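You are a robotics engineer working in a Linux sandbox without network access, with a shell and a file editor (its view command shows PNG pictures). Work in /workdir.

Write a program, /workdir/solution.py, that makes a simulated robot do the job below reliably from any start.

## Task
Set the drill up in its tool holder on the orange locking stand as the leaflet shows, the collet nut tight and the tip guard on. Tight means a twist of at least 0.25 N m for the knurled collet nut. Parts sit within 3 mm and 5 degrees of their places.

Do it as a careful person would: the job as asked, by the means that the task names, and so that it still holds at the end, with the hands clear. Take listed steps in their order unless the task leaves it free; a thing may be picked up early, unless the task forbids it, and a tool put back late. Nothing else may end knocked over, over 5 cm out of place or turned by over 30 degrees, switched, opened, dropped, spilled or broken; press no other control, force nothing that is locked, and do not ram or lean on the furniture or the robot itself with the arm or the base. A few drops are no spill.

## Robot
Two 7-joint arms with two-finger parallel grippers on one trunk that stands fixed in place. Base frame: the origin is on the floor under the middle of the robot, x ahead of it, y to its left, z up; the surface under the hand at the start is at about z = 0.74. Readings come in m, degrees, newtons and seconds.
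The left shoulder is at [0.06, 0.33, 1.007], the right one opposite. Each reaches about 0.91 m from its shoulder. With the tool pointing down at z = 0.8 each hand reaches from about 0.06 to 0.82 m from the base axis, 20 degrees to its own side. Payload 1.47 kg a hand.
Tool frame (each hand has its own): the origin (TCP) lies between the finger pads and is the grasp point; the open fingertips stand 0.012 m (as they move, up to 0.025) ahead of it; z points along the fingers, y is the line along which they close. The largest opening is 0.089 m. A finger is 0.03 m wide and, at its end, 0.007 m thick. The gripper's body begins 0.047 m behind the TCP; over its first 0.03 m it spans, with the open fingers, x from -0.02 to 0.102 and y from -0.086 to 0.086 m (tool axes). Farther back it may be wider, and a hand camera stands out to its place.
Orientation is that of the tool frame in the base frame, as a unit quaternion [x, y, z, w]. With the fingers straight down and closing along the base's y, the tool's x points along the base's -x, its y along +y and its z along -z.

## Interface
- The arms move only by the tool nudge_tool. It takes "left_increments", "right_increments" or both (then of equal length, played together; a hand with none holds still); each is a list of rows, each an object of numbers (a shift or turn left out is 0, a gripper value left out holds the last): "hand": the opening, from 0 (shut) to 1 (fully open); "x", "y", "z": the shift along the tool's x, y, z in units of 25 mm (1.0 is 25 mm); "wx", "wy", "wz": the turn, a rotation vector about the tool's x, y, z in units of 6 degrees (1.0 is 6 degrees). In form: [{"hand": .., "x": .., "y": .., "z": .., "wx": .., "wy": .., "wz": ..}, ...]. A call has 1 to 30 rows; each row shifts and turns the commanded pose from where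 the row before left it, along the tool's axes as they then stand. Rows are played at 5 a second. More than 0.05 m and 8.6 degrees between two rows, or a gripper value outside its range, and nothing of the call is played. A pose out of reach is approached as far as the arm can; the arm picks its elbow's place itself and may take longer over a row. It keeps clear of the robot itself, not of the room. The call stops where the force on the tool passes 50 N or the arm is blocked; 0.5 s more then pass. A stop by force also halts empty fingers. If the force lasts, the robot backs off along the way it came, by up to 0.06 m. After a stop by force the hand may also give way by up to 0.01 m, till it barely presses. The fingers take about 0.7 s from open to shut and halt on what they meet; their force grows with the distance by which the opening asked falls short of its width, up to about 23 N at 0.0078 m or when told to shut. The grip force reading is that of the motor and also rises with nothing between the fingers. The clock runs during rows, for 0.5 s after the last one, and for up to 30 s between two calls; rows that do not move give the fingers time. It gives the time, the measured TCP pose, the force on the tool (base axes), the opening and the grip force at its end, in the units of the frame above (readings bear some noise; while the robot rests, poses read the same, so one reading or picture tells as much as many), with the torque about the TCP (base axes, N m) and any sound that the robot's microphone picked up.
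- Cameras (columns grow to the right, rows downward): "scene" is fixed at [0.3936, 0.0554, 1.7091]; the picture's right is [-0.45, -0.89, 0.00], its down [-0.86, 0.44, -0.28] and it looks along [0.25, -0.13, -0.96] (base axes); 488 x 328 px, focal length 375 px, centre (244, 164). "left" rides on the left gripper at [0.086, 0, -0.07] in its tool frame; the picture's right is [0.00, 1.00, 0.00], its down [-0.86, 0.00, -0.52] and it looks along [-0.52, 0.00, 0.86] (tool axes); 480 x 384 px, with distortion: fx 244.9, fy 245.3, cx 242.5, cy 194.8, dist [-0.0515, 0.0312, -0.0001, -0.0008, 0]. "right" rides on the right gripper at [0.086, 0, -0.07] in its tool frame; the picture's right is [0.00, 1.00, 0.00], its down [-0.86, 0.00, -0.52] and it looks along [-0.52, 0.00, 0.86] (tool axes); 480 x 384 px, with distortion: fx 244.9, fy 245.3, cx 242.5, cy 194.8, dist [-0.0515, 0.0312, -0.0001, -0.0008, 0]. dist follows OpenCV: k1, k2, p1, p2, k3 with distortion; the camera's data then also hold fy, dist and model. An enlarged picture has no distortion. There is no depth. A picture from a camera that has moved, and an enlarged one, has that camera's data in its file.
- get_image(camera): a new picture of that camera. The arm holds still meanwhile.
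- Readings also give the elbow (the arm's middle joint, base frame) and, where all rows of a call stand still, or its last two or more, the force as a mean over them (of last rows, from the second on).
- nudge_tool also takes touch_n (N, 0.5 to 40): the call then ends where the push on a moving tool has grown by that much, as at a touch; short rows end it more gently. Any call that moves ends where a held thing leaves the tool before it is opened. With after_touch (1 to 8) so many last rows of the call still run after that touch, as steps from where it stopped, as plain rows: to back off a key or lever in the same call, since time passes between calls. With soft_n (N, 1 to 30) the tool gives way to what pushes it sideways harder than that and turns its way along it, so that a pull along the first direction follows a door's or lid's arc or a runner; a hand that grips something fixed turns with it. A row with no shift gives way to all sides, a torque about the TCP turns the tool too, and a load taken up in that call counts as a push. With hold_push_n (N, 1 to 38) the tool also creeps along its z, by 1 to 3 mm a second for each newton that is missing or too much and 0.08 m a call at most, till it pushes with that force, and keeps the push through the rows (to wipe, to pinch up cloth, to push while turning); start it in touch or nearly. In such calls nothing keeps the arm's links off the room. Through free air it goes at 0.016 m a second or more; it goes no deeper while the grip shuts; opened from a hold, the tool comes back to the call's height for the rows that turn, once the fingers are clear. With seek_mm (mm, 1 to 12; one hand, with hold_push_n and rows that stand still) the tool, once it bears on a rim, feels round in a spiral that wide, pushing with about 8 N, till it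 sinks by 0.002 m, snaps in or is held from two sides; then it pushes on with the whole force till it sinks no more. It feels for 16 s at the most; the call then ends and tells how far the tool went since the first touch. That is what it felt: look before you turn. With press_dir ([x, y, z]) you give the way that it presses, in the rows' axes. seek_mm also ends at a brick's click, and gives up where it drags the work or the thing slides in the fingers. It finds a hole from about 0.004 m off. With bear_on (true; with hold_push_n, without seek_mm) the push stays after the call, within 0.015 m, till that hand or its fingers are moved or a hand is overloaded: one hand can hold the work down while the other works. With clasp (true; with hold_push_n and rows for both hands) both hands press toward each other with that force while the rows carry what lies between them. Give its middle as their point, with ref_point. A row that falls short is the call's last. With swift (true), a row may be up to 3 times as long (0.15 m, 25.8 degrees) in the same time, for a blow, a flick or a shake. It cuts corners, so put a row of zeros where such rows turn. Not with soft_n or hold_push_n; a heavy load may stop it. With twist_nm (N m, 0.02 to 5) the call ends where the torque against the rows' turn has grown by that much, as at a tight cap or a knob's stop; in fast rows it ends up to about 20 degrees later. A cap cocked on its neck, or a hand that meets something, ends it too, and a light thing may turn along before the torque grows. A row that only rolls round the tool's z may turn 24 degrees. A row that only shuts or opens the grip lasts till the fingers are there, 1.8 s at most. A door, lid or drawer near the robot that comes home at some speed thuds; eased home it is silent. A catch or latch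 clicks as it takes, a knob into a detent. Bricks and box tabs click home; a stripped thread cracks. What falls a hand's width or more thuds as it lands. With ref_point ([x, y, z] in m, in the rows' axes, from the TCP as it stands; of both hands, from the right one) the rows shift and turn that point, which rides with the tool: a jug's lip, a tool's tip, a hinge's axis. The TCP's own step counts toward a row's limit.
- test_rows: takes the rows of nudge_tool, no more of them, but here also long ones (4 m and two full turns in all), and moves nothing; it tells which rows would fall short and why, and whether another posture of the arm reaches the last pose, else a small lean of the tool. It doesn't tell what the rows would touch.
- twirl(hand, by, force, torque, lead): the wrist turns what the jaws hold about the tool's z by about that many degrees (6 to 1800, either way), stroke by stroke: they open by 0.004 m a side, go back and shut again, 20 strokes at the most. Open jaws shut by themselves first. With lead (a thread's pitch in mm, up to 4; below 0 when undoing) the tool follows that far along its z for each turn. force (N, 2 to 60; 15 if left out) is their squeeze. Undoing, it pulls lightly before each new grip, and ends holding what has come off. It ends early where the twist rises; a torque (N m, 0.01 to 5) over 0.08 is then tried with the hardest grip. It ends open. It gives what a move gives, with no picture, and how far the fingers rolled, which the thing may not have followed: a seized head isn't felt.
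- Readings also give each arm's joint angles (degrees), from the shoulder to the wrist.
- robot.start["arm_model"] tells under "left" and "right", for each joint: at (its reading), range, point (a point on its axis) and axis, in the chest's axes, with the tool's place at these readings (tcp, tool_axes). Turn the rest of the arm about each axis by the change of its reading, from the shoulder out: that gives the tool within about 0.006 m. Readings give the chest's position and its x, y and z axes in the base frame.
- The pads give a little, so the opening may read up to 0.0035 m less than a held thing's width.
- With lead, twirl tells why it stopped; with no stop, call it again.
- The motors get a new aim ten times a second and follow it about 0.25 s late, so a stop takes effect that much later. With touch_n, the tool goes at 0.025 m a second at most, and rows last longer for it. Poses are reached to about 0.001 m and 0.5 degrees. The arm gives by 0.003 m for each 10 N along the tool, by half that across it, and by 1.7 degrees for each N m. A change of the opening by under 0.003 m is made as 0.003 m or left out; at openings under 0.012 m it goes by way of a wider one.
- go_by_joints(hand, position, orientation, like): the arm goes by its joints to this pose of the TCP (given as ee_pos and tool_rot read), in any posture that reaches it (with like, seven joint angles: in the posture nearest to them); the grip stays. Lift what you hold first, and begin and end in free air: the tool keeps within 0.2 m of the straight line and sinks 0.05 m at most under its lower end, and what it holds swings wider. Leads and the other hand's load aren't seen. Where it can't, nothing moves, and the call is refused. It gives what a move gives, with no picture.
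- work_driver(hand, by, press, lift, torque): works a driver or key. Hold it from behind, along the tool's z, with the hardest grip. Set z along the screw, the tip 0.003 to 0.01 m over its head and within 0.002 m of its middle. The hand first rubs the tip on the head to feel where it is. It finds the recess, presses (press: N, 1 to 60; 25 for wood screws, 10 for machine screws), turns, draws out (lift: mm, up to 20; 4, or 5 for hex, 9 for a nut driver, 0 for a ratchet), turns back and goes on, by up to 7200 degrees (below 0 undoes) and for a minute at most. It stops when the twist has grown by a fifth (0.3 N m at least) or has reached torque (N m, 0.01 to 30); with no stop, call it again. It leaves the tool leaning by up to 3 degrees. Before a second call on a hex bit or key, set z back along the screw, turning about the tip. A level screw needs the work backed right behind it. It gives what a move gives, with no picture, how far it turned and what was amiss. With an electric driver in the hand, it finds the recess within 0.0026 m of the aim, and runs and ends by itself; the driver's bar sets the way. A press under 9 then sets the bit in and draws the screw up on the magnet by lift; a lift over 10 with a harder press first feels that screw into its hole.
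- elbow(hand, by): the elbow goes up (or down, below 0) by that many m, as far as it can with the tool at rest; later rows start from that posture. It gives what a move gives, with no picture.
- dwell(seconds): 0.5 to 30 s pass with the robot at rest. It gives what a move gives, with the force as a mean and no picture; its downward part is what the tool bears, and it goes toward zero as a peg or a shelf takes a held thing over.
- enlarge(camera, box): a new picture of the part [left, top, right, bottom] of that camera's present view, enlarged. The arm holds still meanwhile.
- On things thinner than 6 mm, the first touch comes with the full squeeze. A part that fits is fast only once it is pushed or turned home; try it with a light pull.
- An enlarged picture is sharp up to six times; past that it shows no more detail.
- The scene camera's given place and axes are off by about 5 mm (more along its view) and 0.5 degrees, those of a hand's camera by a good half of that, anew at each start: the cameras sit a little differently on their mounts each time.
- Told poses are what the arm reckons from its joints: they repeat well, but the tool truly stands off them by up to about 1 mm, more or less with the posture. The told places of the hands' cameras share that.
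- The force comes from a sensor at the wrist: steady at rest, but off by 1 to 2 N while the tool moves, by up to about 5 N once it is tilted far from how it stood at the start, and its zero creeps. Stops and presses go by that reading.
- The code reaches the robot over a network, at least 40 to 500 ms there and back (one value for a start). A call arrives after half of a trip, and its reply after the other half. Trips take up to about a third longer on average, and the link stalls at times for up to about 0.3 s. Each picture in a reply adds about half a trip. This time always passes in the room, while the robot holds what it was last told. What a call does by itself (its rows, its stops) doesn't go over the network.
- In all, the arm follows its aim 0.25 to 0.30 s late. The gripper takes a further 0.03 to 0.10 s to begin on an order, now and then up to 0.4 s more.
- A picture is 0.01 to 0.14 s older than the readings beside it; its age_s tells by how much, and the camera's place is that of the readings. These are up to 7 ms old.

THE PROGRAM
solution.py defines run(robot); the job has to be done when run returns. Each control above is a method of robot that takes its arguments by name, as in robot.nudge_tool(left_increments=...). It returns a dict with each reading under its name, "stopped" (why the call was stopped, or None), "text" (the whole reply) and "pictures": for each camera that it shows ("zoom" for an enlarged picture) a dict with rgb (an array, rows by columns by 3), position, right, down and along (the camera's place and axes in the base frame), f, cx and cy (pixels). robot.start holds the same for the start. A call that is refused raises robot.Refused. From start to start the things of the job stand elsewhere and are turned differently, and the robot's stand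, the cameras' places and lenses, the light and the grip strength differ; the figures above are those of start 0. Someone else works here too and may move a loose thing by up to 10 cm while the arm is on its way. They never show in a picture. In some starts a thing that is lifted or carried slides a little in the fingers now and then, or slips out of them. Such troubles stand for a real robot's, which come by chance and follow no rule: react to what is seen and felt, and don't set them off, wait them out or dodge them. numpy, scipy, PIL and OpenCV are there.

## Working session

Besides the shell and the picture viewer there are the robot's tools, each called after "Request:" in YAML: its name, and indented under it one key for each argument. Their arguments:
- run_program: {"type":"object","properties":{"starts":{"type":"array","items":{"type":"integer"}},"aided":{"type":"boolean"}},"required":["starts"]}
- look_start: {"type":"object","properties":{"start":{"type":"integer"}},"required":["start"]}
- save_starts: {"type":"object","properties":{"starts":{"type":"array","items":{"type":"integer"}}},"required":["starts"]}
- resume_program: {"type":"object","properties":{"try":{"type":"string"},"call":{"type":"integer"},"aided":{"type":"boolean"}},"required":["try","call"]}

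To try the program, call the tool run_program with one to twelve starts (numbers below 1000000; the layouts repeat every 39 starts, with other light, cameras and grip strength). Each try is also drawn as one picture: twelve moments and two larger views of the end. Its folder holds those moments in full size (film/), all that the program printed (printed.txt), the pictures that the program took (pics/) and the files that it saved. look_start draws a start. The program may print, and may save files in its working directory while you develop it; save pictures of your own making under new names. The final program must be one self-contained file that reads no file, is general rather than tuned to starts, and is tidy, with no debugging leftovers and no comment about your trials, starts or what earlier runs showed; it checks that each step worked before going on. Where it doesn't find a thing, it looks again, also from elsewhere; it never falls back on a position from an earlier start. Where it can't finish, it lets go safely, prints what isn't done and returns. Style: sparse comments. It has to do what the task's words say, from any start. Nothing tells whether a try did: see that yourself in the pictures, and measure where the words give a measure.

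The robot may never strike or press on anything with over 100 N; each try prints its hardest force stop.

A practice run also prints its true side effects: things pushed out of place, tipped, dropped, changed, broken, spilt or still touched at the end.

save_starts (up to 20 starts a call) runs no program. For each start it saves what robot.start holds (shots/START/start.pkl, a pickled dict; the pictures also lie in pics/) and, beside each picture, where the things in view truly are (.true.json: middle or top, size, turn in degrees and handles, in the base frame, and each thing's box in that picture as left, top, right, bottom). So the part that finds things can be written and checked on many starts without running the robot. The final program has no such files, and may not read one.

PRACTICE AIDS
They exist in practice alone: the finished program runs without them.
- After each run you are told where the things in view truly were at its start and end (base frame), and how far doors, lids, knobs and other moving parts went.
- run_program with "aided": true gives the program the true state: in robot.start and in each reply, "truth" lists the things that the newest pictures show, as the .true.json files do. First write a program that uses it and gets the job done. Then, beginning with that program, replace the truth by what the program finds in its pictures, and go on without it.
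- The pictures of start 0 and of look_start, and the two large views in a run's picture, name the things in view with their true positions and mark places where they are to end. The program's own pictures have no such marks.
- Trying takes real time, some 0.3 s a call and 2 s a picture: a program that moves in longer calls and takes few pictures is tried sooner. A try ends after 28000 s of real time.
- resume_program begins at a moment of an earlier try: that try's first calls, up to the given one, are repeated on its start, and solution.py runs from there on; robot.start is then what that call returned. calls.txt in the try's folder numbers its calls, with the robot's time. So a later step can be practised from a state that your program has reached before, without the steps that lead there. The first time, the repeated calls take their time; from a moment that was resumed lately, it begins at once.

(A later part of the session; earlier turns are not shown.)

```bash
cd /workdir && cat src/a_geometry.py src/b_shapes.py
```

```text
"""Sets a drill up in its tool holder on the orange locking stand.

Lengths are in mm and angles in degrees; poses are 4x4 matrices in the base frame.
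"""
import itertools
from dataclasses import dataclass
from functools import lru_cache

import cv2
import numpy as np
from scipy import ndimage
from scipy.spatial.transform import Rotation

X, Y, Z = np.eye(3)
TABLE = 740.0
HANDS = ("left", "right")


# ---------------------------------------------------------------- geometry

def unit(v):
    return v / np.maximum(np.linalg.norm(v, axis=-1, keepdims=True), 1e-9)


def shift(offset):
    offset = np.asarray(offset, float)
    pose = np.tile(np.eye(4), offset.shape[:-1] + (1, 1))
    pose[..., :3, 3] = offset
    return pose


def turn(axis, degrees):
    vector = np.radians(np.asarray(degrees, float))[..., None] * axis
    pose = np.tile(np.eye(4), vector.shape[:-1] + (1, 1))
    pose[..., :3, :3] = Rotation.from_rotvec(vector.reshape(-1, 3)).as_matrix().reshape(vector.shape + (3,))
    return pose


def turn_about(point, axis, degrees):
    return shift(point) @ turn(axis, degrees) @ shift(-np.asarray(point))


def carry(pose, points):
    moved = np.atleast_2d(points) @ np.swapaxes(pose[..., :3, :3], -1, -2) + pose[..., None, :3, 3]
    return moved[..., 0, :] if np.ndim(points) == 1 else moved


def angle(a, b):
    return np.degrees(np.arccos(np.clip(np.sum(unit(a) * unit(b), -1), -1, 1)))


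def steps(low, high, step):
    return np.linspace(low, high, int(np.ceil(abs(high - low) / step)) + 1)


def middles(count):
    return (np.arange(count) + 0.5) / count


def lattice(*axes):
    return np.stack(np.meshgrid(*axes, indexing="ij"), -1).reshape(-1, len(axes))


inverse = np.linalg.inv


# ---------------------------------------------------------------- shapes

ANY, GREEN, ORANGE, RED, YELLOW, BLUE, DARK, STEEL, WHITE = range(9)


def box_distance(points, low, high):
    x, y, z = np.moveaxis(np.abs(points - (low + high) / 2) - (high - low) / 2, -1, 0)
    outside = np.sqrt(np.maximum(x, 0) ** 2 + np.maximum(y, 0) ** 2 + np.maximum(z, 0) ** 2)
    return outside + np.minimum(np.maximum(np.maximum(x, y), z), 0)


class Shape:
    """A solid of revolution about z, with boxes added to it and cut out of it.

    profile: (r, z, colour of the face that begins there), anticlockwise.
    boxes, cuts: (corner, opposite corner, colour). marks: polylines that show as edges.
    """
    CELL, MARGIN = 0.25, 60

    def __init__(self, profile=(), boxes=(), cuts=(), marks=()):
        self.profile = np.array(profile, float).reshape(-1, 3)
        self.boxes, self.cuts = ([(np.minimum(a, b), np.maximum(a, b), colour) for a, b, colour in listed]
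                                 for listed in (boxes, cuts))
        self.faces = [(a[:2], b[:2], int(a[2])) for a, b in zip(self.profile, np.roll(self.profile, -1, 0))
                      if a[0] or b[0]]
        self.lines = [pair for mark in marks for pair in zip(np.array(mark, float), np.array(mark[1:], float))]
        corners = [(s * r, s * r, z) for r, z, _ in self.profile for s in (-1, 1)]
        for low, high, colour in self.boxes:
            box = lattice(*zip(low, high))
            corners += list(box)
            if colour != ANY:
                self.lines += [(a, b) for a, b in itertools.combinations(box, 2) if np.count_nonzero(a - b) == 1]
        corners += [end for line in self.lines for end in line]
        self.low, self.high = np.min(corners, 0), np.max(corners, 0)
        self.corners = lattice(*zip(self.low, self.high))
        self.middle = (self.low + self.high) / 2
        self.radius = np.linalg.norm(self.high - self.middle)
        if self.faces:
            self._tabulate()

    def _tabulate(self):
        self.origin = np.array([0, self.profile[:, 1].min() - self.MARGIN])
        size = (self.profile[:, :2].max(0) + self.MARGIN - self.origin) / self.CELL
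        solid = np.zeros(size[::-1].astype(int), np.uint8)
        cv2.fillPoly(solid, [np.round((self.profile[:, :2] - self.origin) / self.CELL).astype(np.int32)], 1)
        inside, outside = (cv2.distanceTransform(m, cv2.DIST_L2, cv2.DIST_MASK_PRECISE) for m in (solid, 1 - solid))
        self.table = (outside - np.maximum(inside - 1, 0)) * self.CELL

    def distance(self, points):
        """Signed distance of points in the shape's own frame from its surface."""
        nearest = np.full(points.shape[:-1], 1e3)
        if self.faces:
            column = np.hypot(points[..., 0], points[..., 1]) / self.CELL + 0.5
            row = (points[..., 2] - self.origin[1]) / self.CELL + 0.5
            nearest = self.table[np.clip(row, 0, self.table.shape[0] - 1).astype(int),
                                 np.minimum(column, self.table.shape[1] - 1).astype(int)]
        for low, high, _ in self.cuts:
            nearest = np.maximum(nearest, -box_distance(points, low, high))
        for low, high, _ in self.boxes:
            nearest = np.minimum(nearest, box_distance(points, low, high))
        return nearest

    def edges(self, eye, spacing):
        """Points and directions of the rims, outlines and box edges as seen from eye."""
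        points, directions, lines = [], [], list(self.lines)
        for r, z, _ in self.profile[self.profile[:, 0] > 0]:
            phi = 2 * np.pi * middles(int(2 * np.pi * r / spacing) + 4)
            ring = np.stack([np.cos(phi), np.sin(phi), 0 * phi], -1)
            points.append(r * ring + z * Z)
            directions.append(np.cross(Z, ring))
        for a, b, _ in self.faces:
            across, up = b[1] - a[1], a[0] - b[0]
            reach, offset = across * np.hypot(eye[0], eye[1]), across * a[0] + up * (a[1] - eye[2])
            if across > 0 and abs(offset) < reach:
                for phi in np.arctan2(eye[1], eye[0]) + np.arccos(offset / reach) * np.array([-1, 1]):
                    lines.append([np.array([r * np.cos(phi), r * np.sin(phi), z]) for r, z in (a, b)])
        for a, b in lines:
            along = middles(int(np.linalg.norm(b - a) / spacing) + 1)[:, None]
            points.append(a + along * (b - a))
            directions.append(unit(b - a) + 0 * along)
        points, directions = np.vstack(points), np.vstack(directions)
        bare = np.abs(self.distance(points)) < 0.6 if self.faces or self.boxes else slice(None)
        return points[bare], directions[bare]

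    @lru_cache(maxsize=None)
    def skin(self, spacing):
        """Points, normals and colours spread over the surface."""
        patches = []
        for a, b, colour in self.faces:
            across, up = unit(np.array([b[1] - a[1], a[0] - b[0]]))
            for r, z in a + middles(int(np.linalg.norm(b - a) / spacing + 0.7) or 1)[:, None] * (b - a):
                phi = 2 * np.pi * middles(int(2 * np.pi * r / spacing) + 2)
                ring = np.stack([np.cos(phi), np.sin(phi), 0 * phi], -1)
                patches.append((r * ring + z * Z, across * ring + up * Z, colour))
        for (low, high, colour), axis, side in itertools.product(self.boxes, range(3), (0, 1)):
            spans = [a + (b - a) * middles(int((b - a) / spacing) + 1) for a, b in zip(low, high)]
            spans[axis] = [(low, high)[side][axis]]
            patches.append((lattice(*spans), np.eye(3)[axis] * (2 * side - 1), colour))
        points = np.vstack([p for p, _, _ in patches])
        normals = np.vstack([n + 0 * p for p, n, _ in patches])
        colours = np.concatenate([np.full(len(p), c) for p, _, c in patches])
        bare = np.abs(self.distance(points + normals) - 1) < 0.7
        return points[bare], normals[bare], colours[bare]


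@dataclass
class Thing:
    shape: Shape
    pose: np.ndarray

    @property
    def middle(self):
        return carry(self.pose, self.shape.middle)

    def distance(self, points):
        return self.shape.distance((points - self.pose[:3, 3]) @ self.pose[:3, :3])

    def moved(self, motion):
        return Thing(self.shape, motion @ self.pose)


def clearance(points, things, reach=60):
    """Distance of each point from the nearest of the things, up to about reach."""
    flat = points.reshape(-1, 3)
    nearest = np.full(len(flat), float(reach))
    for thing in things:
        corners = carry(thing.pose, thing.shape.corners)
        near = np.arange(len(flat))
        for axis, low, high in zip(range(3), corners.min(0) - reach, corners.max(0) + reach):
            along = flat[near, axis]
            near = near[(along > low) & (along < high)]
        if len(near):
            nearest[near] = np.minimum(nearest[near], thing.distance(flat[near]))
    return nearest.reshape(points.shape[:-1])


def in_sight(points, eye, things):
    along = np.concatenate([np.geomspace(1, 40, 22), np.arange(45, 220, 5)])
    rays = eye - points
    lengths = np.linalg.norm(rays, axis=1, keepdims=True)
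    probes = points[:, None] + unit(rays)[:, None] * np.minimum(along, lengths - 20)[..., None]
    return (clearance(probes, things, reach=1) > -0.4).all(1) & (points[:, 2] > TABLE - 5)


def mirrored(*boxes):
    flip = np.array([1, -1, 1])
    return [(np.array(a) * f, np.array(b) * f, colour) for a, b, colour in boxes for f in (1, flip)]


STAND = Shape([(0, 4, ANY), (34, 4, ORANGE), (34, 77.5, ORANGE), (16.7, 77.5, ANY), (9, 25, ANY), (0, 25, ANY)],
              [((-45, -65, 0), (45, 65, 4), ORANGE)]
              + mirrored(((-45, 37, 4), (45, 65, 14), ORANGE), ((-8, 19, 77.5), (8, 34, 87), STEEL)))
OTHER_STAND = Shape([(0, 4, ANY), (26, 4, BLUE), (26, 78, BLUE), (16.7, 78, ANY), (9, 25, ANY), (0, 25, ANY)],
                    [((-27.5, -41, 0), (27.5, 41, 4), BLUE)])
RACK = Shape(boxes=[((-22, -80, 0), (22, 25, 4), DARK), ((-15, -15, 4), (15, 15, 28), DARK),
                    ((-5, -55, 4), (5, -45, 20), DARK)])
LEAFLET = Shape(boxes=[((0, -210, 0), (0.5, 210, 297), WHITE), ((0.5, -209, 0), (175, 209, 296), ANY)])
HOLDER = Shape([(0, -72.5, DARK), (5.5, -72.5, DARK), (5.5, -67, DARK), (3.5, -65, DARK), (3.5, -54, DARK),
                (7, -54, DARK), (7, -50.4, ANY), (8.8, -50.4, STEEL), (15.9, -2, ANY), (15.9, 0, DARK),
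                (23, 0, DARK), (23, 8.5, DARK), (19, 11, DARK), (19, 12.5, DARK), (23, 15, DARK), (23, 20, DARK),
                (18, 20, STEEL), (18, 37, STEEL), (16, 37, STEEL), (16, 52.5, STEEL), (13.3, 52.5, ANY),
                (13.3, 24.5, ANY), (0, 24.5, ANY)],
               cuts=mirrored(((-8, 18, -1), (8, 30, 21), ANY)),
               marks=[[(x, 18 * s, z), (x, 21.5 * s, z), (x, 21.5 * s, end)]
                      for x in (-8, 8) for s in (-1, 1) for z, end in ((0, 8.5), (20, 15))])
RING = Shape([(18.3, 0, RED), (22.75, 0, RED), (22.75, 12, RED), (18.3, 12, RED)])
COLLET = Shape([(6, 0, STEEL), (10, 0, ANY), (13, 3, STEEL), (13, 35, STEEL), (10.5, 40, STEEL), (7.5, 40, ANY),
                (6, 38.5, ANY)])
DRILL = Shape([(0, 0, ANY), (6, 0, ANY), (6, 45, YELLOW), (6, 81.5, YELLOW), (0, 85, ANY)])
NUT = Shape([(16.3, 0, DARK), (21.4, 0, DARK), (21.4, 18, DARK), (17, 26, DARK), (7, 26, DARK), (7, 22, DARK),
             (16.3, 22, DARK)])
GUARD = Shape([(7, 0, YELLOW), (11.5, 0, YELLOW), (11.5, 4, YELLOW), (9.5, 4, YELLOW), (9.5, 48, YELLOW),
               (0, 48, ANY), (0, 45, ANY), (7, 45, ANY)])


@dataclass(eq=False)
class Part:
    name: str
    shape: Shape
    seat: float       # height of its origin over the table once it is in place
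    width: float
    band: tuple       # the stretch of its axis where the pads can hold it
    push: float       # N
    fall: float = 0   # how far it may slide home by its own weight


PARTS = (Part("tool holder", HOLDER, 79.5, 46, (0, 20), 8),
         Part("marking ring", RING, 98, 45.5, (0, 12), 5, fall=2),
         Part("collet", COLLET, 104, 26, (3, 35), 5, fall=8),
         Part("drill", DRILL, 104, 12, (0, 80), 5),
         Part("collet nut", NUT, 128, 42.6, (0, 18), 4),
         Part("tip guard", GUARD, 148, 19, (5, 48), 4))
NUT_TRAVEL, NUT_LEAD, NUT_TORQUE = 6, 1.5, 0.4
```

```bash
cd /workdir && cat src/c_vision.py
```

```text
# ---------------------------------------------------------------- vision

def mosaic(tiles):
    """One evenly exposed picture from overlapping enlargements of the same view."""
    focal = tiles[0]["f"]
    spans = [(np.array([(0, 0), t["rgb"].shape[1::-1]]) - (t["cx"], t["cy"])) * focal / t["f"] for t in tiles]
    low, high = np.min(spans, (0, 1)), np.max(spans, (0, 1))
    size = tuple(int(n) for n in high - low)
    whole, filled = np.zeros(size[::-1] + (3,), np.float32), np.zeros(size[::-1], bool)
    for tile, span in zip(tiles, spans):
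        scale = focal / tile["f"]
        warp = np.c_[scale * np.eye(2), span[0] - low + (scale - 1) / 2]
        part = cv2.warpAffine(tile["rgb"].astype(np.float32), warp, size, borderMode=cv2.BORDER_REPLICATE)
        covered = cv2.warpAffine(np.ones(tile["rgb"].shape[:2], np.float32), warp, size) > 0.5
        shared = covered & filled
        if shared.any():
            part *= np.median((whole[shared].sum(1) + 3) / (part[shared].sum(1) + 3))
        whole[covered & ~filled] = part[covered & ~filled]
        filled |= covered
    nearest = ndimage.distance_transform_edt(~filled, return_distances=False, return_indices=True)
    return dict(tiles[0], rgb=whole[tuple(nearest)], cx=-low[0], cy=-low[1])


def table_tint(rgb):
    logs = np.log(cv2.blur(rgb.astype(np.float32), (5, 5))[::4, ::4].reshape(-1, 3) + 3)
    red, blue = (logs[:, ::2] - logs[:, 1:2]).T
    green = (red < -0.08) & (blue < 0.03) & (blue > -0.5)
    return np.array([np.median(red[green]), np.median(blue[green])])


class View:
    """An undistorted picture, its camera's pose (x right, y down) and the fingers that stand before it."""

    def __init__(self, picture, pose, tint, blockers=()):
        self.rgb = picture["rgb"].astype(np.float32)
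        self.focal = picture["f"]
        self.centre = np.array([picture["cx"], picture["cy"]]) - 0.5
        self.size = np.array(self.rgb.shape[1::-1])
        self.pose, self.eye, self.blockers = pose, pose[:3, 3], list(blockers)
        self.colours = self._classify(tint)
        self.fields = {}

    def _classify(self, tint):
        """Marks the pixels of each colour, judged against the table top."""
        logs = np.log(cv2.GaussianBlur(self.rgb, (0, 0), 1) + 3)
        red, blue = np.moveaxis(logs[..., ::2] - logs[..., 1:2] - tint, 2, 0)
        green, light = np.hypot(red, blue) < 0.08, logs.mean(2)
        light -= np.median(light[green] if green.mean() > 0.01 else light)
        grey = (red > 0.09) & (red < 0.55) & (blue > -0.05) & (blue < 0.35)
        free = np.ones(green.shape, np.uint8)
        for thing in self.blockers:
            for low, high, _ in thing.shape.boxes:
                corners = self.project(carry(thing.pose, lattice(*zip(low, high))))
                cv2.fillConvexPoly(free, cv2.convexHull(corners.astype(np.int32)), 0)
        classes = {ANY: free > 0, GREEN: green,
                   ORANGE: (red > 0.7) & (blue < -0.05),
                   RED: (red > 0.8) & (blue > -0.05),
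                   YELLOW: (red > 0.2) & (red < 0.7) & (blue < -0.45),
                   BLUE: (red < 0) & (blue > 0.35),
                   DARK: (light < -0.6) & (red > 0) & (red < 0.65) & (abs(blue - 0.1) < 0.3),
                   STEEL: grey & (light > -0.6),
                   WHITE: grey & (light > 0.2)}
        return np.stack([classes[colour] & classes[ANY] for colour in sorted(classes)], -1)

    def project(self, points):
        local = (points - self.eye) @ self.pose[:3, :3]
        return self.centre + self.focal * local[..., :2] / np.maximum(local[..., 2:], 1)

    def holds(self, pixels):
        u, v = pixels[..., 0], pixels[..., 1]
        return (u > 1) & (v > 1) & (u < self.size[0] - 2) & (v < self.size[1] - 2)

    def index(self, pixels):
        index = np.clip(pixels + 0.5, 0, self.size - 1).astype(int)
        return index[..., 1], index[..., 0]

    def shows(self, points, colours):
        """Which points lie in the free part of the picture, and which of those have the colour given."""
        pixels = self.project(points)
        row, column = self.index(pixels)
        inside = self.holds(pixels) & self.colours[row, column, ANY]
        return inside, inside & self.colours[row, column, colours]

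    def field(self, blur):
        """Edge strength, 0 to 1, as a complex number with twice the angle of the edge's normal."""
        blur = max(1.0, round(2 * blur) / 2)
        if blur not in self.fields:
            dy, dx = np.gradient(cv2.GaussianBlur(self.rgb, (0, 0), blur), axis=(0, 1))
            energy = (dx * dx + dy * dy).sum(2)
            floor = 8 * np.percentile(energy[::4, ::4], 35) + 0.05 / blur ** 2
            scale = 1.5 / (energy + 2 * cv2.GaussianBlur(energy, (0, 0), 2.5 * blur) + floor)
            self.fields[blur] = (((dx + 1j * dy) ** 2).sum(2) * scale).astype(np.complex64)
        return self.fields[blur]


class Outline:
    """The edges of things that one view should show, and how motions of the things would shift them."""

    def __init__(self, things, view, others, motions):
        points, directions = [], []
        for thing in things:
            spacing = max(1.5, thing.shape.radius / 40)
            own = thing.shape.edges(carry(inverse(thing.pose), view.eye), spacing)
            points.append(carry(thing.pose, own[0]))
            directions.append(own[1] @ thing.pose[:3, :3].T)
        points, directions = np.vstack(points), np.vstack(directions)
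        seen = view.holds(view.project(points))
        seen[seen] = in_sight(points[seen], view.eye, [*things, *others, *view.blockers])
        self.view, self.points = view, points[seen]
        self.pixels = view.project(self.points)
        self.normals = unit(view.project(self.points + 0.1 * directions[seen]) - self.pixels) @ [[0, 1], [-1, 0]]
        self.phases = (self.normals @ [1, -1j]) ** 2
        self.scale = view.focal / np.linalg.norm(things[0].middle - view.eye)
        self.flow = np.stack([view.project(carry(m(0.1), self.points)) - self.pixels for m in motions]) / 0.1
        self.slopes = np.sum(self.flow * self.normals, -1) / self.scale

    def response(self, offsets, blur):
        return (self.view.field(blur * self.scale)[self.view.index(self.pixels + offsets)] * self.phases).real


def slide(axis):
    return lambda amount: shift(axis * amount)


def swing(point, axis):
    return lambda amount: turn_about(point, axis, amount)


def combine(motions, amounts):
    return np.linalg.multi_dot([np.eye(4)] + [motion(amount) for motion, amount in zip(motions, amounts)])


def fit_edges(things, views, motions, spans, others=(), sigmas=None):
    """The motion of the things that lays their edges best on the views, and the share of edges then matched."""
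    spans = np.array(spans, float)
    sigmas = 2 * np.maximum(spans, 1) if sigmas is None else np.array(sigmas, float)
    amounts = np.zeros(len(motions))

    def outlines():
        placed = [thing.moved(combine(motions, amounts)) for thing in things]
        return [o for o in (Outline(placed, view, others, motions) for view in views) if len(o.points) > 5]

    found = outlines()
    if not found:
        return np.eye(4), 0.0
    travels = 2 * spans * np.sqrt(np.mean(np.hstack([o.slopes for o in found]) ** 2, 1))
    step = max(0.6, (np.prod(np.maximum(travels, 1)) / 3000) ** (1 / max(1, np.count_nonzero(spans))))
    tries = lattice(*[np.linspace(-s, s, 2 * int(t / step / 2 + 0.5) + 1) if t > step else [0]
                      for s, t in zip(spans, travels)])
    scores = sum(np.concatenate([o.response(np.tensordot(chunk, o.flow, 1), step).sum(1)
                                 for chunk in np.array_split(tries, 1 + len(tries) // 500)]) for o in found)
    amounts = tries[np.argmax(scores / sum(len(o.points) for o in found) - 0.01 * np.sum((tries / sigmas) ** 2, 1))]

    offsets = steps(-3, 3, 0.1)[:, None]
    for window in (1.2 * step, 0.5):
        found = outlines()
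        if not found:
            return np.eye(4), 0.0
        slopes = np.hstack([o.slopes for o in found]).T
        strength = np.hstack([o.response(offsets[..., None] * o.normals * o.scale, window / 2) for o in found])
        change = np.zeros(len(motions))
        for _ in range(12):
            pull = np.maximum(strength, 0) ** 3 * np.exp(-0.5 * ((offsets - slopes @ change) / window) ** 2)
            weights = pull.sum(0) / (pull.sum(0) + 1)
            targets = (pull * offsets).sum(0) / (pull.sum(0) + 1e-9)
            change = np.linalg.solve(slopes.T * weights @ slopes + np.diag(sigmas ** -2),
                                     slopes.T @ (weights * targets) - amounts / sigmas ** 2)
        amounts = amounts + change
    near = np.abs(offsets - slopes @ change) < 0.35
    return combine(motions, amounts), float(np.mean(np.where(near, strength, -1).max(0).clip(-0.3, 1)))


def painted(shape):
    points, normals, colours = shape.skin(shape.radius / 12)
    return points[colours != ANY], normals[colours != ANY], colours[colours != ANY]


def colour_match(thing, view, others):
    """The share of the thing's visible surface that has its colour, and the share of it that is in view."""
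    points, normals, colours = painted(thing.shape)
    points, normals = carry(thing.pose, points), normals @ thing.pose[:3, :3].T
    facing = np.maximum(np.sum(normals * unit(view.eye - points), 1), 0) * in_sight(points, view.eye, [thing])
    clear = facing * in_sight(points, view.eye, others)
    inside, right = view.shows(points, colours)
    return clear @ right / max(clear @ inside, 1e-6), clear @ inside / max(facing.sum(), 1e-6)


def colour_peaks(shape, rest, spins, view, region):
    """Poses on the table, best first, at which the shape's colours show and its surroundings differ."""
    step = np.clip(shape.radius / 12, 3, 10)
    points, normals, colours = painted(shape)
    main, shuffle = np.bincount(colours).argmax(), np.random.default_rng(0).permutation
    thing, points, normals = Thing(shape, rest), carry(rest, points), normals @ rest[:3, :3].T
    upper = shuffle(np.flatnonzero((normals[:, 2] > -0.2) & in_sight(points + normals, points + 500 * Z, [thing])))
    halo = (points[::3, None] + 2 * step * turn(Z, np.arange(0, 360, 45))[:, :3, 0]).reshape(-1, 3)
    halo[:, 2] = TABLE
    halo = shuffle(halo[clearance(halo[:, None] + steps(0, 90, 6)[:, None] * Z, [thing]).min(1) > step])
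    grid = lattice(steps(*region[0], step), steps(*region[1], step), [0])
    apart = ndimage.distance_transform_edt(~ndimage.binary_erosion(view.colours[..., main]))
    reach = (shape.radius / 2 + 20) * view.focal / (view.eye[2] - TABLE)
    grid, peaks = grid[apart[view.index(view.project(grid + TABLE * Z))] < reach], []
    for spin in turn(Z, spins):
        cells = grid
        for count, keep in ((16, 1000), (160, 6000 // len(spins) // 4)):
            chosen = upper[:count]
            weights = np.maximum(unit(view.eye - cells - thing.middle) @ carry(spin, normals[chosen]).T, 0)
            inside, right = view.shows(cells[:, None] + carry(spin, points[chosen]), colours[chosen])
            scores = (weights * right).sum(1) / ((weights * inside).sum(1) + 0.3 * weights.sum(1) + 1e-6)
            around, same = view.shows(cells[:, None] + carry(spin, halo[:count]), main)
            scores -= (same.sum(1) + 0.5) / (around.sum(1) + 1)
            best = np.argsort(-scores)[:keep]
            cells, scores = cells[best], scores[best]
        peaks += [(score, shift(cell) @ spin @ rest) for score, cell in zip(scores, cells) if score > 0]
    return [pose for _, pose in sorted(peaks, key=lambda peak: -peak[0])]


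def refine(thing, view, others, span):
    """The thing moved along the table to where the view shows it, and how sure that is."""
    motions, spans = [slide(X), slide(Y)], [span, span]
    if abs(thing.pose[2, 2]) < 0.99 or thing.shape.boxes:
        motions.append(swing(thing.middle, Z))
        spans.append(np.degrees(span / thing.shape.radius) + 2)
    motion, edges = fit_edges([thing], [view], motions, spans, others)
    thing = thing.moved(motion)
    colour, visible = colour_match(thing, view, others)
    return thing, max(edges, 0) * min(1.0, colour / 0.6) * min(1.0, visible / 0.6) ** 0.5


def search(shape, rest, spins, view, others, region):
    """The likeliest place of a shape in the view, and how sure that is."""
    def clashes(pose, depth):
        return clearance(carry(pose, shape.middle), others) < 0 or clearance(carry(pose, skin), others).min() < -depth

    best, tried, skin = (None, 0.0), [], shape.skin(shape.radius / 5)[0]
    for pose in colour_peaks(shape, rest, spins, view, region):
        points = carry(pose, skin)
        if any(np.linalg.norm(points - old, axis=1).mean() < shape.radius / 4 for old in tried):
            continue
        if clashes(pose, 10) or not in_sight(points[::5], view.eye, others).any():
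            continue
        tried.append(points)
        thing, sureness = refine(Thing(shape, pose), view, others, max(7, shape.radius / 8))
        if sureness > best[1] and not clashes(thing.pose, 7):
            best = thing, sureness
        if len(tried) * best[1] > 1 and best[1] > 0.28 or len(tried) == 12:
            break
    return best
```

```bash
cd /workdir && cat src/d_arm.py src/e_plan.py
```

```text
# ---------------------------------------------------------------- the arms

FULL_OPENING = 88.8
DOWNWARD = turn(X, 180)
UPPER_ARM, FOREARM, WRIST = np.array([[52.5, 0, 293], [-77.5, 0, 342.5], [-76, 0, 246.8]])
FLANGE = np.diag([-1.0, -1, 1])


def fingertip(opening):
    """How far the fingertips stand ahead of the TCP."""
    return np.sqrt(55 ** 2 - (opening / 2 - 9) ** 2) - 30


def pad_outlines(opening):
    phi = np.radians([0, 30, 60, 90])
    corner = np.c_[11.65 + 3 * np.cos(phi), 15.75 + 3 * np.sin(phi)]
    rim = np.vstack([corner, corner[::-1] * [-1, 1], -corner, corner[::-1] * [1, -1], corner[:1]])
    return Shape(marks=[[(x, side * opening / 2, fingertip(opening) - 18.75 + z) for x, z in rim] for side in (-1, 1)])


def fingers(opening):
    y, z = opening / 2 + 0.3, fingertip(opening)
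    return Shape(boxes=mirrored(((-15.5, y, z - 39), (15.5, y + 7, z), DARK),
                                ((-8.5, y, z - 46), (8.5, y + 13.5, z - 9), DARK),
                                ((-15, y, z - 60), (15, y + 17, z - 40), DARK)))


@lru_cache(maxsize=64)
def hand_spheres(opening):
    """Rows of x, y, z, radius that fill the gripper and its camera, in the tool frame."""
    y, z = opening / 2, fingertip(opening)
    corner = [0] + [np.interp(opening, (12, 46, 89), values) for values in ((53, 66, 80), (-43, -46, -60))] + [10]
    side = np.vstack([lattice(steps(-11.7, 11.7, 4), [y + 3.5], [z - 3.3, z - 7.5], [3.5]),
                      lattice([-12, 12], [y + 3.5], steps(z - 13, z - 36, 6), [3.5]),
                      lattice([-2.5, 2.5], [y + 7], steps(z - 15, z - 39, 6), [7]),
                      lattice([-8, 0, 8], [y + 9], [z - 46], [9]),
                      np.linspace([0, y + 14, z - 48, 10], corner, 4),
                      np.linspace(corner, [0, 45, -95, 12], 5)[1:],
                      lattice([-4, 14], [8, 24, 38], [-63], [19]),
                      [(0, 24, -95, 35), (0, 14, -125, 43)]])
    return np.vstack([side, side * [1, -1, 1, 1], [(-42, 0, -95, 23), (-42, 0, -110, 23), (94, 0, -82, 25)],
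                      np.linspace([40, 0, -119, 11], [80, 0, -92, 11], 5),
                      lattice([0], [0], steps(-160, -280, 30), [46])])


def about_z(radians):
    c, s, zero = np.cos(radians), np.sin(radians), np.zeros_like(radians)
    return np.stack([c, -s, zero, s, c, zero, zero, zero, zero + 1], -1).reshape(np.shape(radians) + (3, 3))


def about_y(radians):
    c, s, zero = np.cos(radians), np.sin(radians), np.zeros_like(radians)
    return np.stack([c, zero, s, zero, zero + 1, zero, -s, zero, c], -1).reshape(np.shape(radians) + (3, 3))


class Kinematics:
    def __init__(self, hand, start):
        self.side = 1 if hand == "left" else -1
        self.shoulder = 1000 * np.array(start["chest position"]) + (60, 330 * self.side, 0)
        self.signs = np.array([-self.side, 1] * 3 + [-self.side])
        self.limits = np.array([(-175, 175), (-116, 118), (-175, 175), (35, 181), (-175, 175), (-95, 178), (-175, 175)])

    def forward(self, joints):
        """Tool poses for rows of joint angles, and spheres that fill the links."""
        q = np.radians(np.atleast_2d(joints) * self.signs).T
        upper = about_z(q[0]) @ about_y(q[1]) @ about_z(q[2])
        lower = upper @ about_y(q[3])
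        last = lower @ about_z(q[4]) @ about_y(q[5])
        elbow = self.shoulder + upper @ UPPER_ARM
        wrist = elbow + lower @ FOREARM
        tools = shift(wrist + last @ WRIST)
        tools[:, :3, :3] = last @ about_z(q[6]) @ FLANGE
        links = np.concatenate([np.linspace(elbow, wrist, 8), [(self.shoulder + elbow) / 2]]).swapaxes(0, 1)
        return tools, np.concatenate([links, np.full(links.shape[:2] + (1,), 62)], -1)

    def postures(self, tool):
        """All postures that reach a tool pose, swept over the last joint, and their elbows' heights."""
        q7 = np.radians(np.arange(-168, 169, 1.5))
        last = tool[:3, :3] @ FLANGE @ about_z(-q7)
        reach = tool[:3, 3] - last @ WRIST - self.shoulder
        a, b = np.linalg.norm(UPPER_ARM), np.linalg.norm(FOREARM)
        bend = (np.sum(reach ** 2, 1) - a * a - b * b) / (2 * a * b)
        q4 = np.arccos(bend.clip(-1, 1)) + np.arctan2(*UPPER_ARM[::2]) - np.arctan2(*FOREARM[::2])
        inner, outer = about_y(-q4) @ UPPER_ARM + FOREARM, np.einsum("nji,nj->ni", last, reach)
        valid = (abs(bend) < 1) & (abs(outer[:, 1]) < abs(inner[:, 0]))
        q7, q4, last, inner, outer = (np.concatenate([v[valid]] * 4) for v in (q7, q4, last, inner, outer))
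        q5, half = np.arcsin(-outer[:, 1] / inner[:, 0]), valid.sum()
        q5[2 * half:] = np.pi - q5[2 * half:]
        q6 = np.arctan2(inner[:, 0] * np.cos(q5), inner[:, 2]) - np.arctan2(outer[:, 0], outer[:, 2])
        upper = last @ about_y(-q6) @ about_z(-q5) @ about_y(-q4)
        k = np.repeat([1, -1, 1, -1], half)
        q1, q3 = np.arctan2(k * upper[:, 1, 2], k * upper[:, 0, 2]), np.arctan2(k * upper[:, 2, 1], -k * upper[:, 2, 0])
        q = np.degrees(np.c_[q1, k * np.arccos(upper[:, 2, 2].clip(-1, 1)), q3, q4, q5, q6, q7]) * self.signs
        q = (q + 180) % 360 - 180
        free = ((q > self.limits[:, 0] + 5) & (q < self.limits[:, 1] - 5)).all(1)
        return q[free], (upper @ UPPER_ARM)[free, 2]

    def easiest(self, tool):
        """The most relaxed posture for a tool pose and its cost."""
        q, height = self.postures(tool)
        if not len(q):
            return None, np.inf
        strain = (((q[:, 2] / 70) ** 2 + (q[:, 4] / 120) ** 2 + (q[:, 0] / 150) ** 2 + (q[:, 6] / 150) ** 2
                   + (np.maximum(0, abs(q[:, 6]) - 140) / 20) ** 2 + (np.maximum(0, 60 - q[:, 3]) / 15) ** 2)
                  + (300 - height) / 300)
        return q[np.argmin(strain)], strain.min()

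    def nearest(self, tool, like, within=45):
        q, _ = self.postures(tool)
        if not len(q):
            return None
        q = q[np.argmin(np.sum((q - like) ** 2, 1))]
        return q if np.abs(q - like).max() < within else None


class Trouble(Exception):
    """A step did not go as planned."""


class Dropped(Trouble):
    pass


class Arm:
    """One arm with its gripper and camera, and what it holds."""

    def __init__(self, robot, hand, readings):
        self.robot, self.hand, self.readings = robot, hand, readings
        self.kinematics = Kinematics(hand, robot.start)
        self.lens = carry(inverse(self.pose), 1000 * np.array(robot.start["pictures"][hand]["position"]))
        self.camera = robot.start["pictures"][hand]
        self.camera_axes = self.pose[:3, :3].T @ np.c_[self.camera["right"], self.camera["down"], self.camera["along"]]
        self.tint = None
        self.part, self.held = None, None

    def read(self, name):
        return np.array(self.readings[f"{self.hand}_{name}"], float)

    @property
    def pose(self):
        pose = shift(1000 * self.read("ee_pos"))
        pose[:3, :3] = Rotation.from_quat(self.read("tool_rot")).as_matrix()
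        return pose

    @property
    def joints(self):
        return self.read("joint angles")

    @property
    def opening(self):
        return 1000 * float(self.read("grip_width"))

    @property
    def load(self):
        return Thing(self.part.shape, self.pose @ self.held)

    def call(self, control, **arguments):
        reply = getattr(self.robot, control)(**arguments)
        self.readings.update(reply)
        if self.part and self.opening < self.part.width - 6:
            part, self.part = self.part, None
            raise Dropped(f"the {part.name} left the fingers")
        return reply

    def nudge(self, rows, **options):
        return self.call("nudge_tool", **{f"{self.hand}_increments": rows}, **options)

    def grip(self, opening):
        if opening == 0 or abs(opening - self.opening) > 1:
            self.nudge([{"hand": min(1.0, opening / FULL_OPENING)}])

    def line(self, goal, pace=20, **options):
        """Moves the tool straight to a pose; tells why it stopped short, if it did."""
        offset = inverse(self.pose) @ goal
        twist = Rotation.from_matrix(offset[:3, :3]).as_rotvec(degrees=True)
        count = min(30, 1 + int(max(np.linalg.norm(offset[:3, 3]) / pace, np.linalg.norm(twist) / 5)))
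        axes = Rotation.from_rotvec(np.arange(count)[:, None] * twist / count, degrees=True)
        rows = [dict(zip(("x", "y", "z", "wx", "wy", "wz"), map(float, [*move, *(twist / count / 6)])))
                for move in axes.inv().apply(offset[:3, 3] / count / 25)]
        return self.nudge(rows, **options)["stopped"]

    def miss(self, goal):
        offset = inverse(self.pose) @ goal
        return np.linalg.norm(offset[:3, 3]) + 50 * Rotation.from_matrix(offset[:3, :3]).magnitude()

    def reach(self, goal, pace=20, tolerance=4, **options):
        for _ in range(4):
            stopped = self.line(goal, pace, **options)
            if stopped:
                raise Trouble(f"the {self.hand} hand was stopped: {stopped}")
            if self.miss(goal) < tolerance:
                return
        if self.miss(goal) > max(tolerance, 2.5):
            raise Trouble(f"the {self.hand} hand fell short")

    def go(self, joints):
        """Follows the straight line between two postures, in pieces so that it is kept closely."""
        pieces = 1 + int(np.max(np.abs(joints - self.joints) / [50, 50, 50, 50, 70, 70, 120]))
        postures = np.linspace(self.joints, joints, pieces + 1)[1:]
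        for posture, tool in zip(postures, self.kinematics.forward(postures)[0]):
            reply = self.call("go_by_joints", hand=self.hand, position=(tool[:3, 3] / 1000).tolist(),
                              orientation=Rotation.from_matrix(tool[:3, :3]).as_quat().tolist(), like=posture.tolist())
            if reply["stopped"]:
                raise Trouble(f"the {self.hand} arm was stopped: {reply['stopped']}")

    def picture(self, boxes):
        self.call("dwell", seconds=0.5)
        return mosaic([self.robot.enlarge(camera=self.hand, box=[float(b) for b in box])["pictures"]["zoom"]
                       for box in boxes])

    def view(self, picture):
        camera = shift(carry(self.pose, self.lens))
        axes = np.c_[picture["right"], picture["down"], picture["along"]]
        camera[:3, :3] = Rotation.from_matrix(axes).as_matrix()
        return View(picture, camera, self.tint, [Thing(fingers(self.opening), self.pose)])

    def look_at(self, points, margin=15):
        """An enlarged view that takes in the points."""
        local = (carry(inverse(self.pose), points) - self.lens) @ self.camera_axes
        depth = np.maximum(local[:, 2:], 20)
        pixels = (self.camera["cx"], self.camera["cy"]) + self.camera["f"] * local[:, :2] / depth
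        size = np.array(self.camera["rgb"].shape[1::-1], float)
        low, high = np.clip([pixels.min(0), pixels.max(0)], 0, size)
        half = size / 2 * np.clip(np.max((high - low + 2 * margin * self.camera["f"] / depth.mean()) / size), 1 / 6, 1)
        middle = np.clip((low + high) / 2, half, size - half)
        return self.view(self.picture([[*(middle - half), *(middle + half)]]))

    def look_round(self):
        """A sharp view of all before the hand. With open fingers in it, it also calibrates the camera."""
        picture = self.picture([[80 + 155 * i, 4 + 122 * j, 245 + 155 * i, 136 + 122 * j]
                                for j in range(3) for i in range(2)])
        if self.tint is None:
            self.tint = table_tint(picture["rgb"])
            view = self.view(picture)
            view.blockers = []
            motion, matched = fit_edges([Thing(pad_outlines(self.opening), self.pose)], [view],
                                        [slide(axis) for axis in self.pose[:3, :3].T], [10, 10, 12])
            if matched > 0.4:
                self.lens = self.lens - motion[:3, 3] @ self.pose[:3, :3]
        return self.view(picture)


# ---------------------------------------------------------------- planning

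BACK_OFF = 60
SPINS = turn(Z, np.arange(0, 360, 10))


@dataclass
class Grasp:
    cost: float
    tool: np.ndarray   # in the part's frame


@dataclass
class Place:
    poses: np.ndarray   # of the part, all equally good
    rise: float         # how far above them the hand must be able to start
    fall: float = 0

    def turned(self, spin):
        return Place(self.poses @ spin, self.rise, self.fall)


@dataclass
class Station:
    """Where a hand takes or leaves a part."""
    cost: float
    tool: np.ndarray
    joints: np.ndarray
    opening: float
    fall: float = 0


@lru_cache(maxsize=None)
def grasps(part):
    """Ways of holding a part across its axis, the surest first."""
    low, high = part.band
    axis = steps(low, high, 0.5)[:, None] * Z
    leans = {sign * lean for lean in (0, 8, 16, 25, 35, 45, 60, 70, 80, 90, 105, 120, 135) for sign in (1, -1)}
    found = []
    for lean, height, (bite, aside) in itertools.product(sorted(leans), np.arange(low + 2, high + 8, 3 + high // 60),
                                                         ((8, 0), (8, 7), (4.5, 0), (14, 0))):
        if abs(lean) < 45 and bite != 8 or abs(lean) in (0, 70, 80, 90, 105) and aside:
            continue
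        pads = shift(height * Z) @ turn(Y, -lean) @ DOWNWARD @ shift([np.sign(lean) * aside, 0, bite])
        x, _, z = carry(inverse(pads), axis).T
        touching = axis[(abs(x) < 13) & (z < -1) & (z > -35), 2]
        if len(touching) < 8:
            continue
        cost = 0.35 * max(0, min(high - low - 3, 22) - np.ptp(touching)) + aside / 10 + (bite < 8) * 2
        if part.shape is HOLDER:
            cost += abs(lean - 65) / 20 + touching.min() / 3
        else:
            cost += abs(lean) / 20 + abs(touching.mean() - part.shape.middle[2]) / 15
        found.append(Grasp(cost, pads @ shift(-fingertip(part.width) * Z)))
    return sorted(found, key=lambda grasp: grasp.cost)


def room(tools, spheres, things, floor=1.5):
    """The least gap between the things and the spheres at each tool pose; -1 where they come too low."""
    centres = carry(tools, spheres[:, :3])
    gaps = np.full(centres.shape[:-2], -1.0)
    high = (centres[..., 2] - spheres[:, 3]).min(-1) > TABLE + floor
    gaps[high] = (clearance(centres[high], things) - spheres[:, 3]).min(-1)
    return gaps


def crowding(gap):
    return np.where(gap > 0.7, 40 / (1 + np.clip(gap, 0.7, 10)) ** 2 - 40 / 121, np.inf)


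def body(arm, joints, opening):
    """Spheres of an arm with its hand and load, for rows of joint angles."""
    tools, links = arm.kinematics.forward(joints)
    spheres = hand_spheres(opening)
    if arm.part:
        skin = carry(arm.held, arm.part.shape.skin(7)[0])
        spheres = np.vstack([spheres, np.c_[skin, np.ones(len(skin))]])
    radii = np.broadcast_to(spheres[:, 3:], (len(tools), len(spheres), 1))
    return np.concatenate([np.concatenate([carry(tools, spheres[:, :3]), radii], -1), links], 1)


def body_gap(spheres, things, other=None):
    """The least gap of such spheres from the things, the table and another arm's spheres."""
    gaps = np.minimum(clearance(spheres[..., :3], things, 80), spheres[..., 2] - TABLE) - spheres[..., 3]
    gaps = gaps.min(-1)
    if other is not None:
        ours, theirs = spheres[:, spheres[0, :, 3] > 8, None], other[other[:, 3] > 8]
        apart = np.linalg.norm(ours[..., :3] - theirs[:, :3], axis=-1) - ours[..., 3] - theirs[:, 3]
        gaps = np.minimum(gaps, apart.min((1, 2)) - 10)
    return gaps


def stations(arms, part, place, held, others, bound=60):
    """For each arm the best way to take or leave a part, held thus, at a place."""
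    tools = place.poses @ inverse(held)
    tools = tools[(tools[:, 2, 2] < 0.05) & (carry(tools, fingertip(part.width) * Z)[:, 2] > TABLE)]
    options = []
    for fall in steps(0, place.fall, 3) if len(tools) else ():
        raised = shift(fall * Z) @ tools
        raised = raised[crowding(room(raised, hand_spheres(part.width), others)) < bound]
        lifts = shift(np.array([0, 12, 30, 55])[:, None, None] * Z)
        shut = room(lifts @ raised, hand_spheres(part.width), others).min(0)
        retreat = shift(-np.array([0, 8, 20, 38, BACK_OFF])[:, None, None] * Z)
        for opening in (part.width + 12, part.width + 6) if len(raised) else ():
            spheres = hand_spheres(opening)
            own = clearance(carry(retreat[:, 0], spheres[:, :3]), [Thing(part.shape, held)]) - spheres[:, 3]
            gaps = np.minimum(room(raised @ retreat, spheres, others).min(0), shut)
            costs = crowding(gaps) + crowding(own.min()) + fall / 8
            options += [(cost, tool, opening, fall) for cost, tool in zip(costs, raised) if cost < bound]
    options.sort(key=lambda option: option[0])
    best = {}
    for arm in arms:
        limit, tried = bound, set()
        for cost, tool, opening, fall in options:
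            if cost >= limit:
                break
            if tool[:3, :3].tobytes() in tried:
                continue
            tried.add(tool[:3, :3].tobytes())
            joints, strain = arm.kinematics.easiest(tool)
            if cost + strain < limit and all(arm.kinematics.nearest(pose, joints) is not None
                                             for pose in (shift(place.rise * Z) @ tool, tool @ shift(-BACK_OFF * Z))):
                if body_gap(arm.kinematics.forward(joints)[1], others)[0] > 10:
                    limit, best[arm] = cost + strain, Station(cost + strain, tool, joints, opening, fall)
    return best


@dataclass
class Plan:
    cost: float
    arm: Arm
    grasp: Grasp
    pick: Station


def plan_move(arms, part, choices, thing, goal, others, banned):
    """The best way for one hand to take the part and bring it to the goal."""
    best = None
    groups = SPINS[:, None] if part.shape is HOLDER else [SPINS]
    for grasp in choices:
        held = inverse(grasp.tool)
        for spins in groups:
            bound = (best.cost if best else 60) - grasp.cost - 1
            if bound < 1:
                return best
            poses = thing.pose @ spins
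            for tool in banned:
                poses = poses[angle((poses @ grasp.tool)[:, :3, 1:3].swapaxes(1, 2), tool[:3, 1:3].T).max(1) > 12]
            picks = stations(arms, part, Place(poses, 40), held, others, bound)
            if not picks:
                continue
            bound += 1 - min(pick.cost for pick in picks.values())
            for arm, place in stations(picks, part, goal.turned(spins[0]), held, others, bound).items():
                cost = grasp.cost + picks[arm].cost + place.cost
                if best is None or cost < best.cost:
                    best = Plan(cost, arm, grasp, picks[arm])
    return best


def route(arm, goal, things, other, homes):
    """Postures that lead to the goal posture clear of everything, the shortest way first."""
    def above(joints, height):
        tool = arm.kinematics.forward(joints)[0][0]
        inward = unit((arm.kinematics.shoulder - tool[:3, 3]) * [1, 1, 0])
        ups = (arm.kinematics.nearest(shift(height * (Z + share * inward)) @ tool, joints, 60) for share in (0, 0.5, 1))
        return [up for up in ups if up is not None][:1]

    def gap(first, last):
        postures = np.linspace(first, last, 3 + int(np.abs(last - first).max() / 2))
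        gaps = body_gap(body(arm, postures, arm.opening), things, other)
        return gaps.min() - min(25, gaps[0] - 1.5, gaps[-1] - 1.5)

    start, ways = arm.joints, []
    for middle in [[]] + [[home] for home in homes]:
        for first, last in ((0, 0), (0, 90), (90, 0), (90, 90), (180, 180)):
            way = (above(start, first) if first else []) + middle + (above(goal, last) if last else []) + [goal]
            ways.append((min(map(gap, [start] + way, way)), way))
            if ways[-1][0] >= 0:
                yield way
    slack, way = max(ways, key=lambda option: option[0])
    if -12 < slack < 0:
        yield way
```

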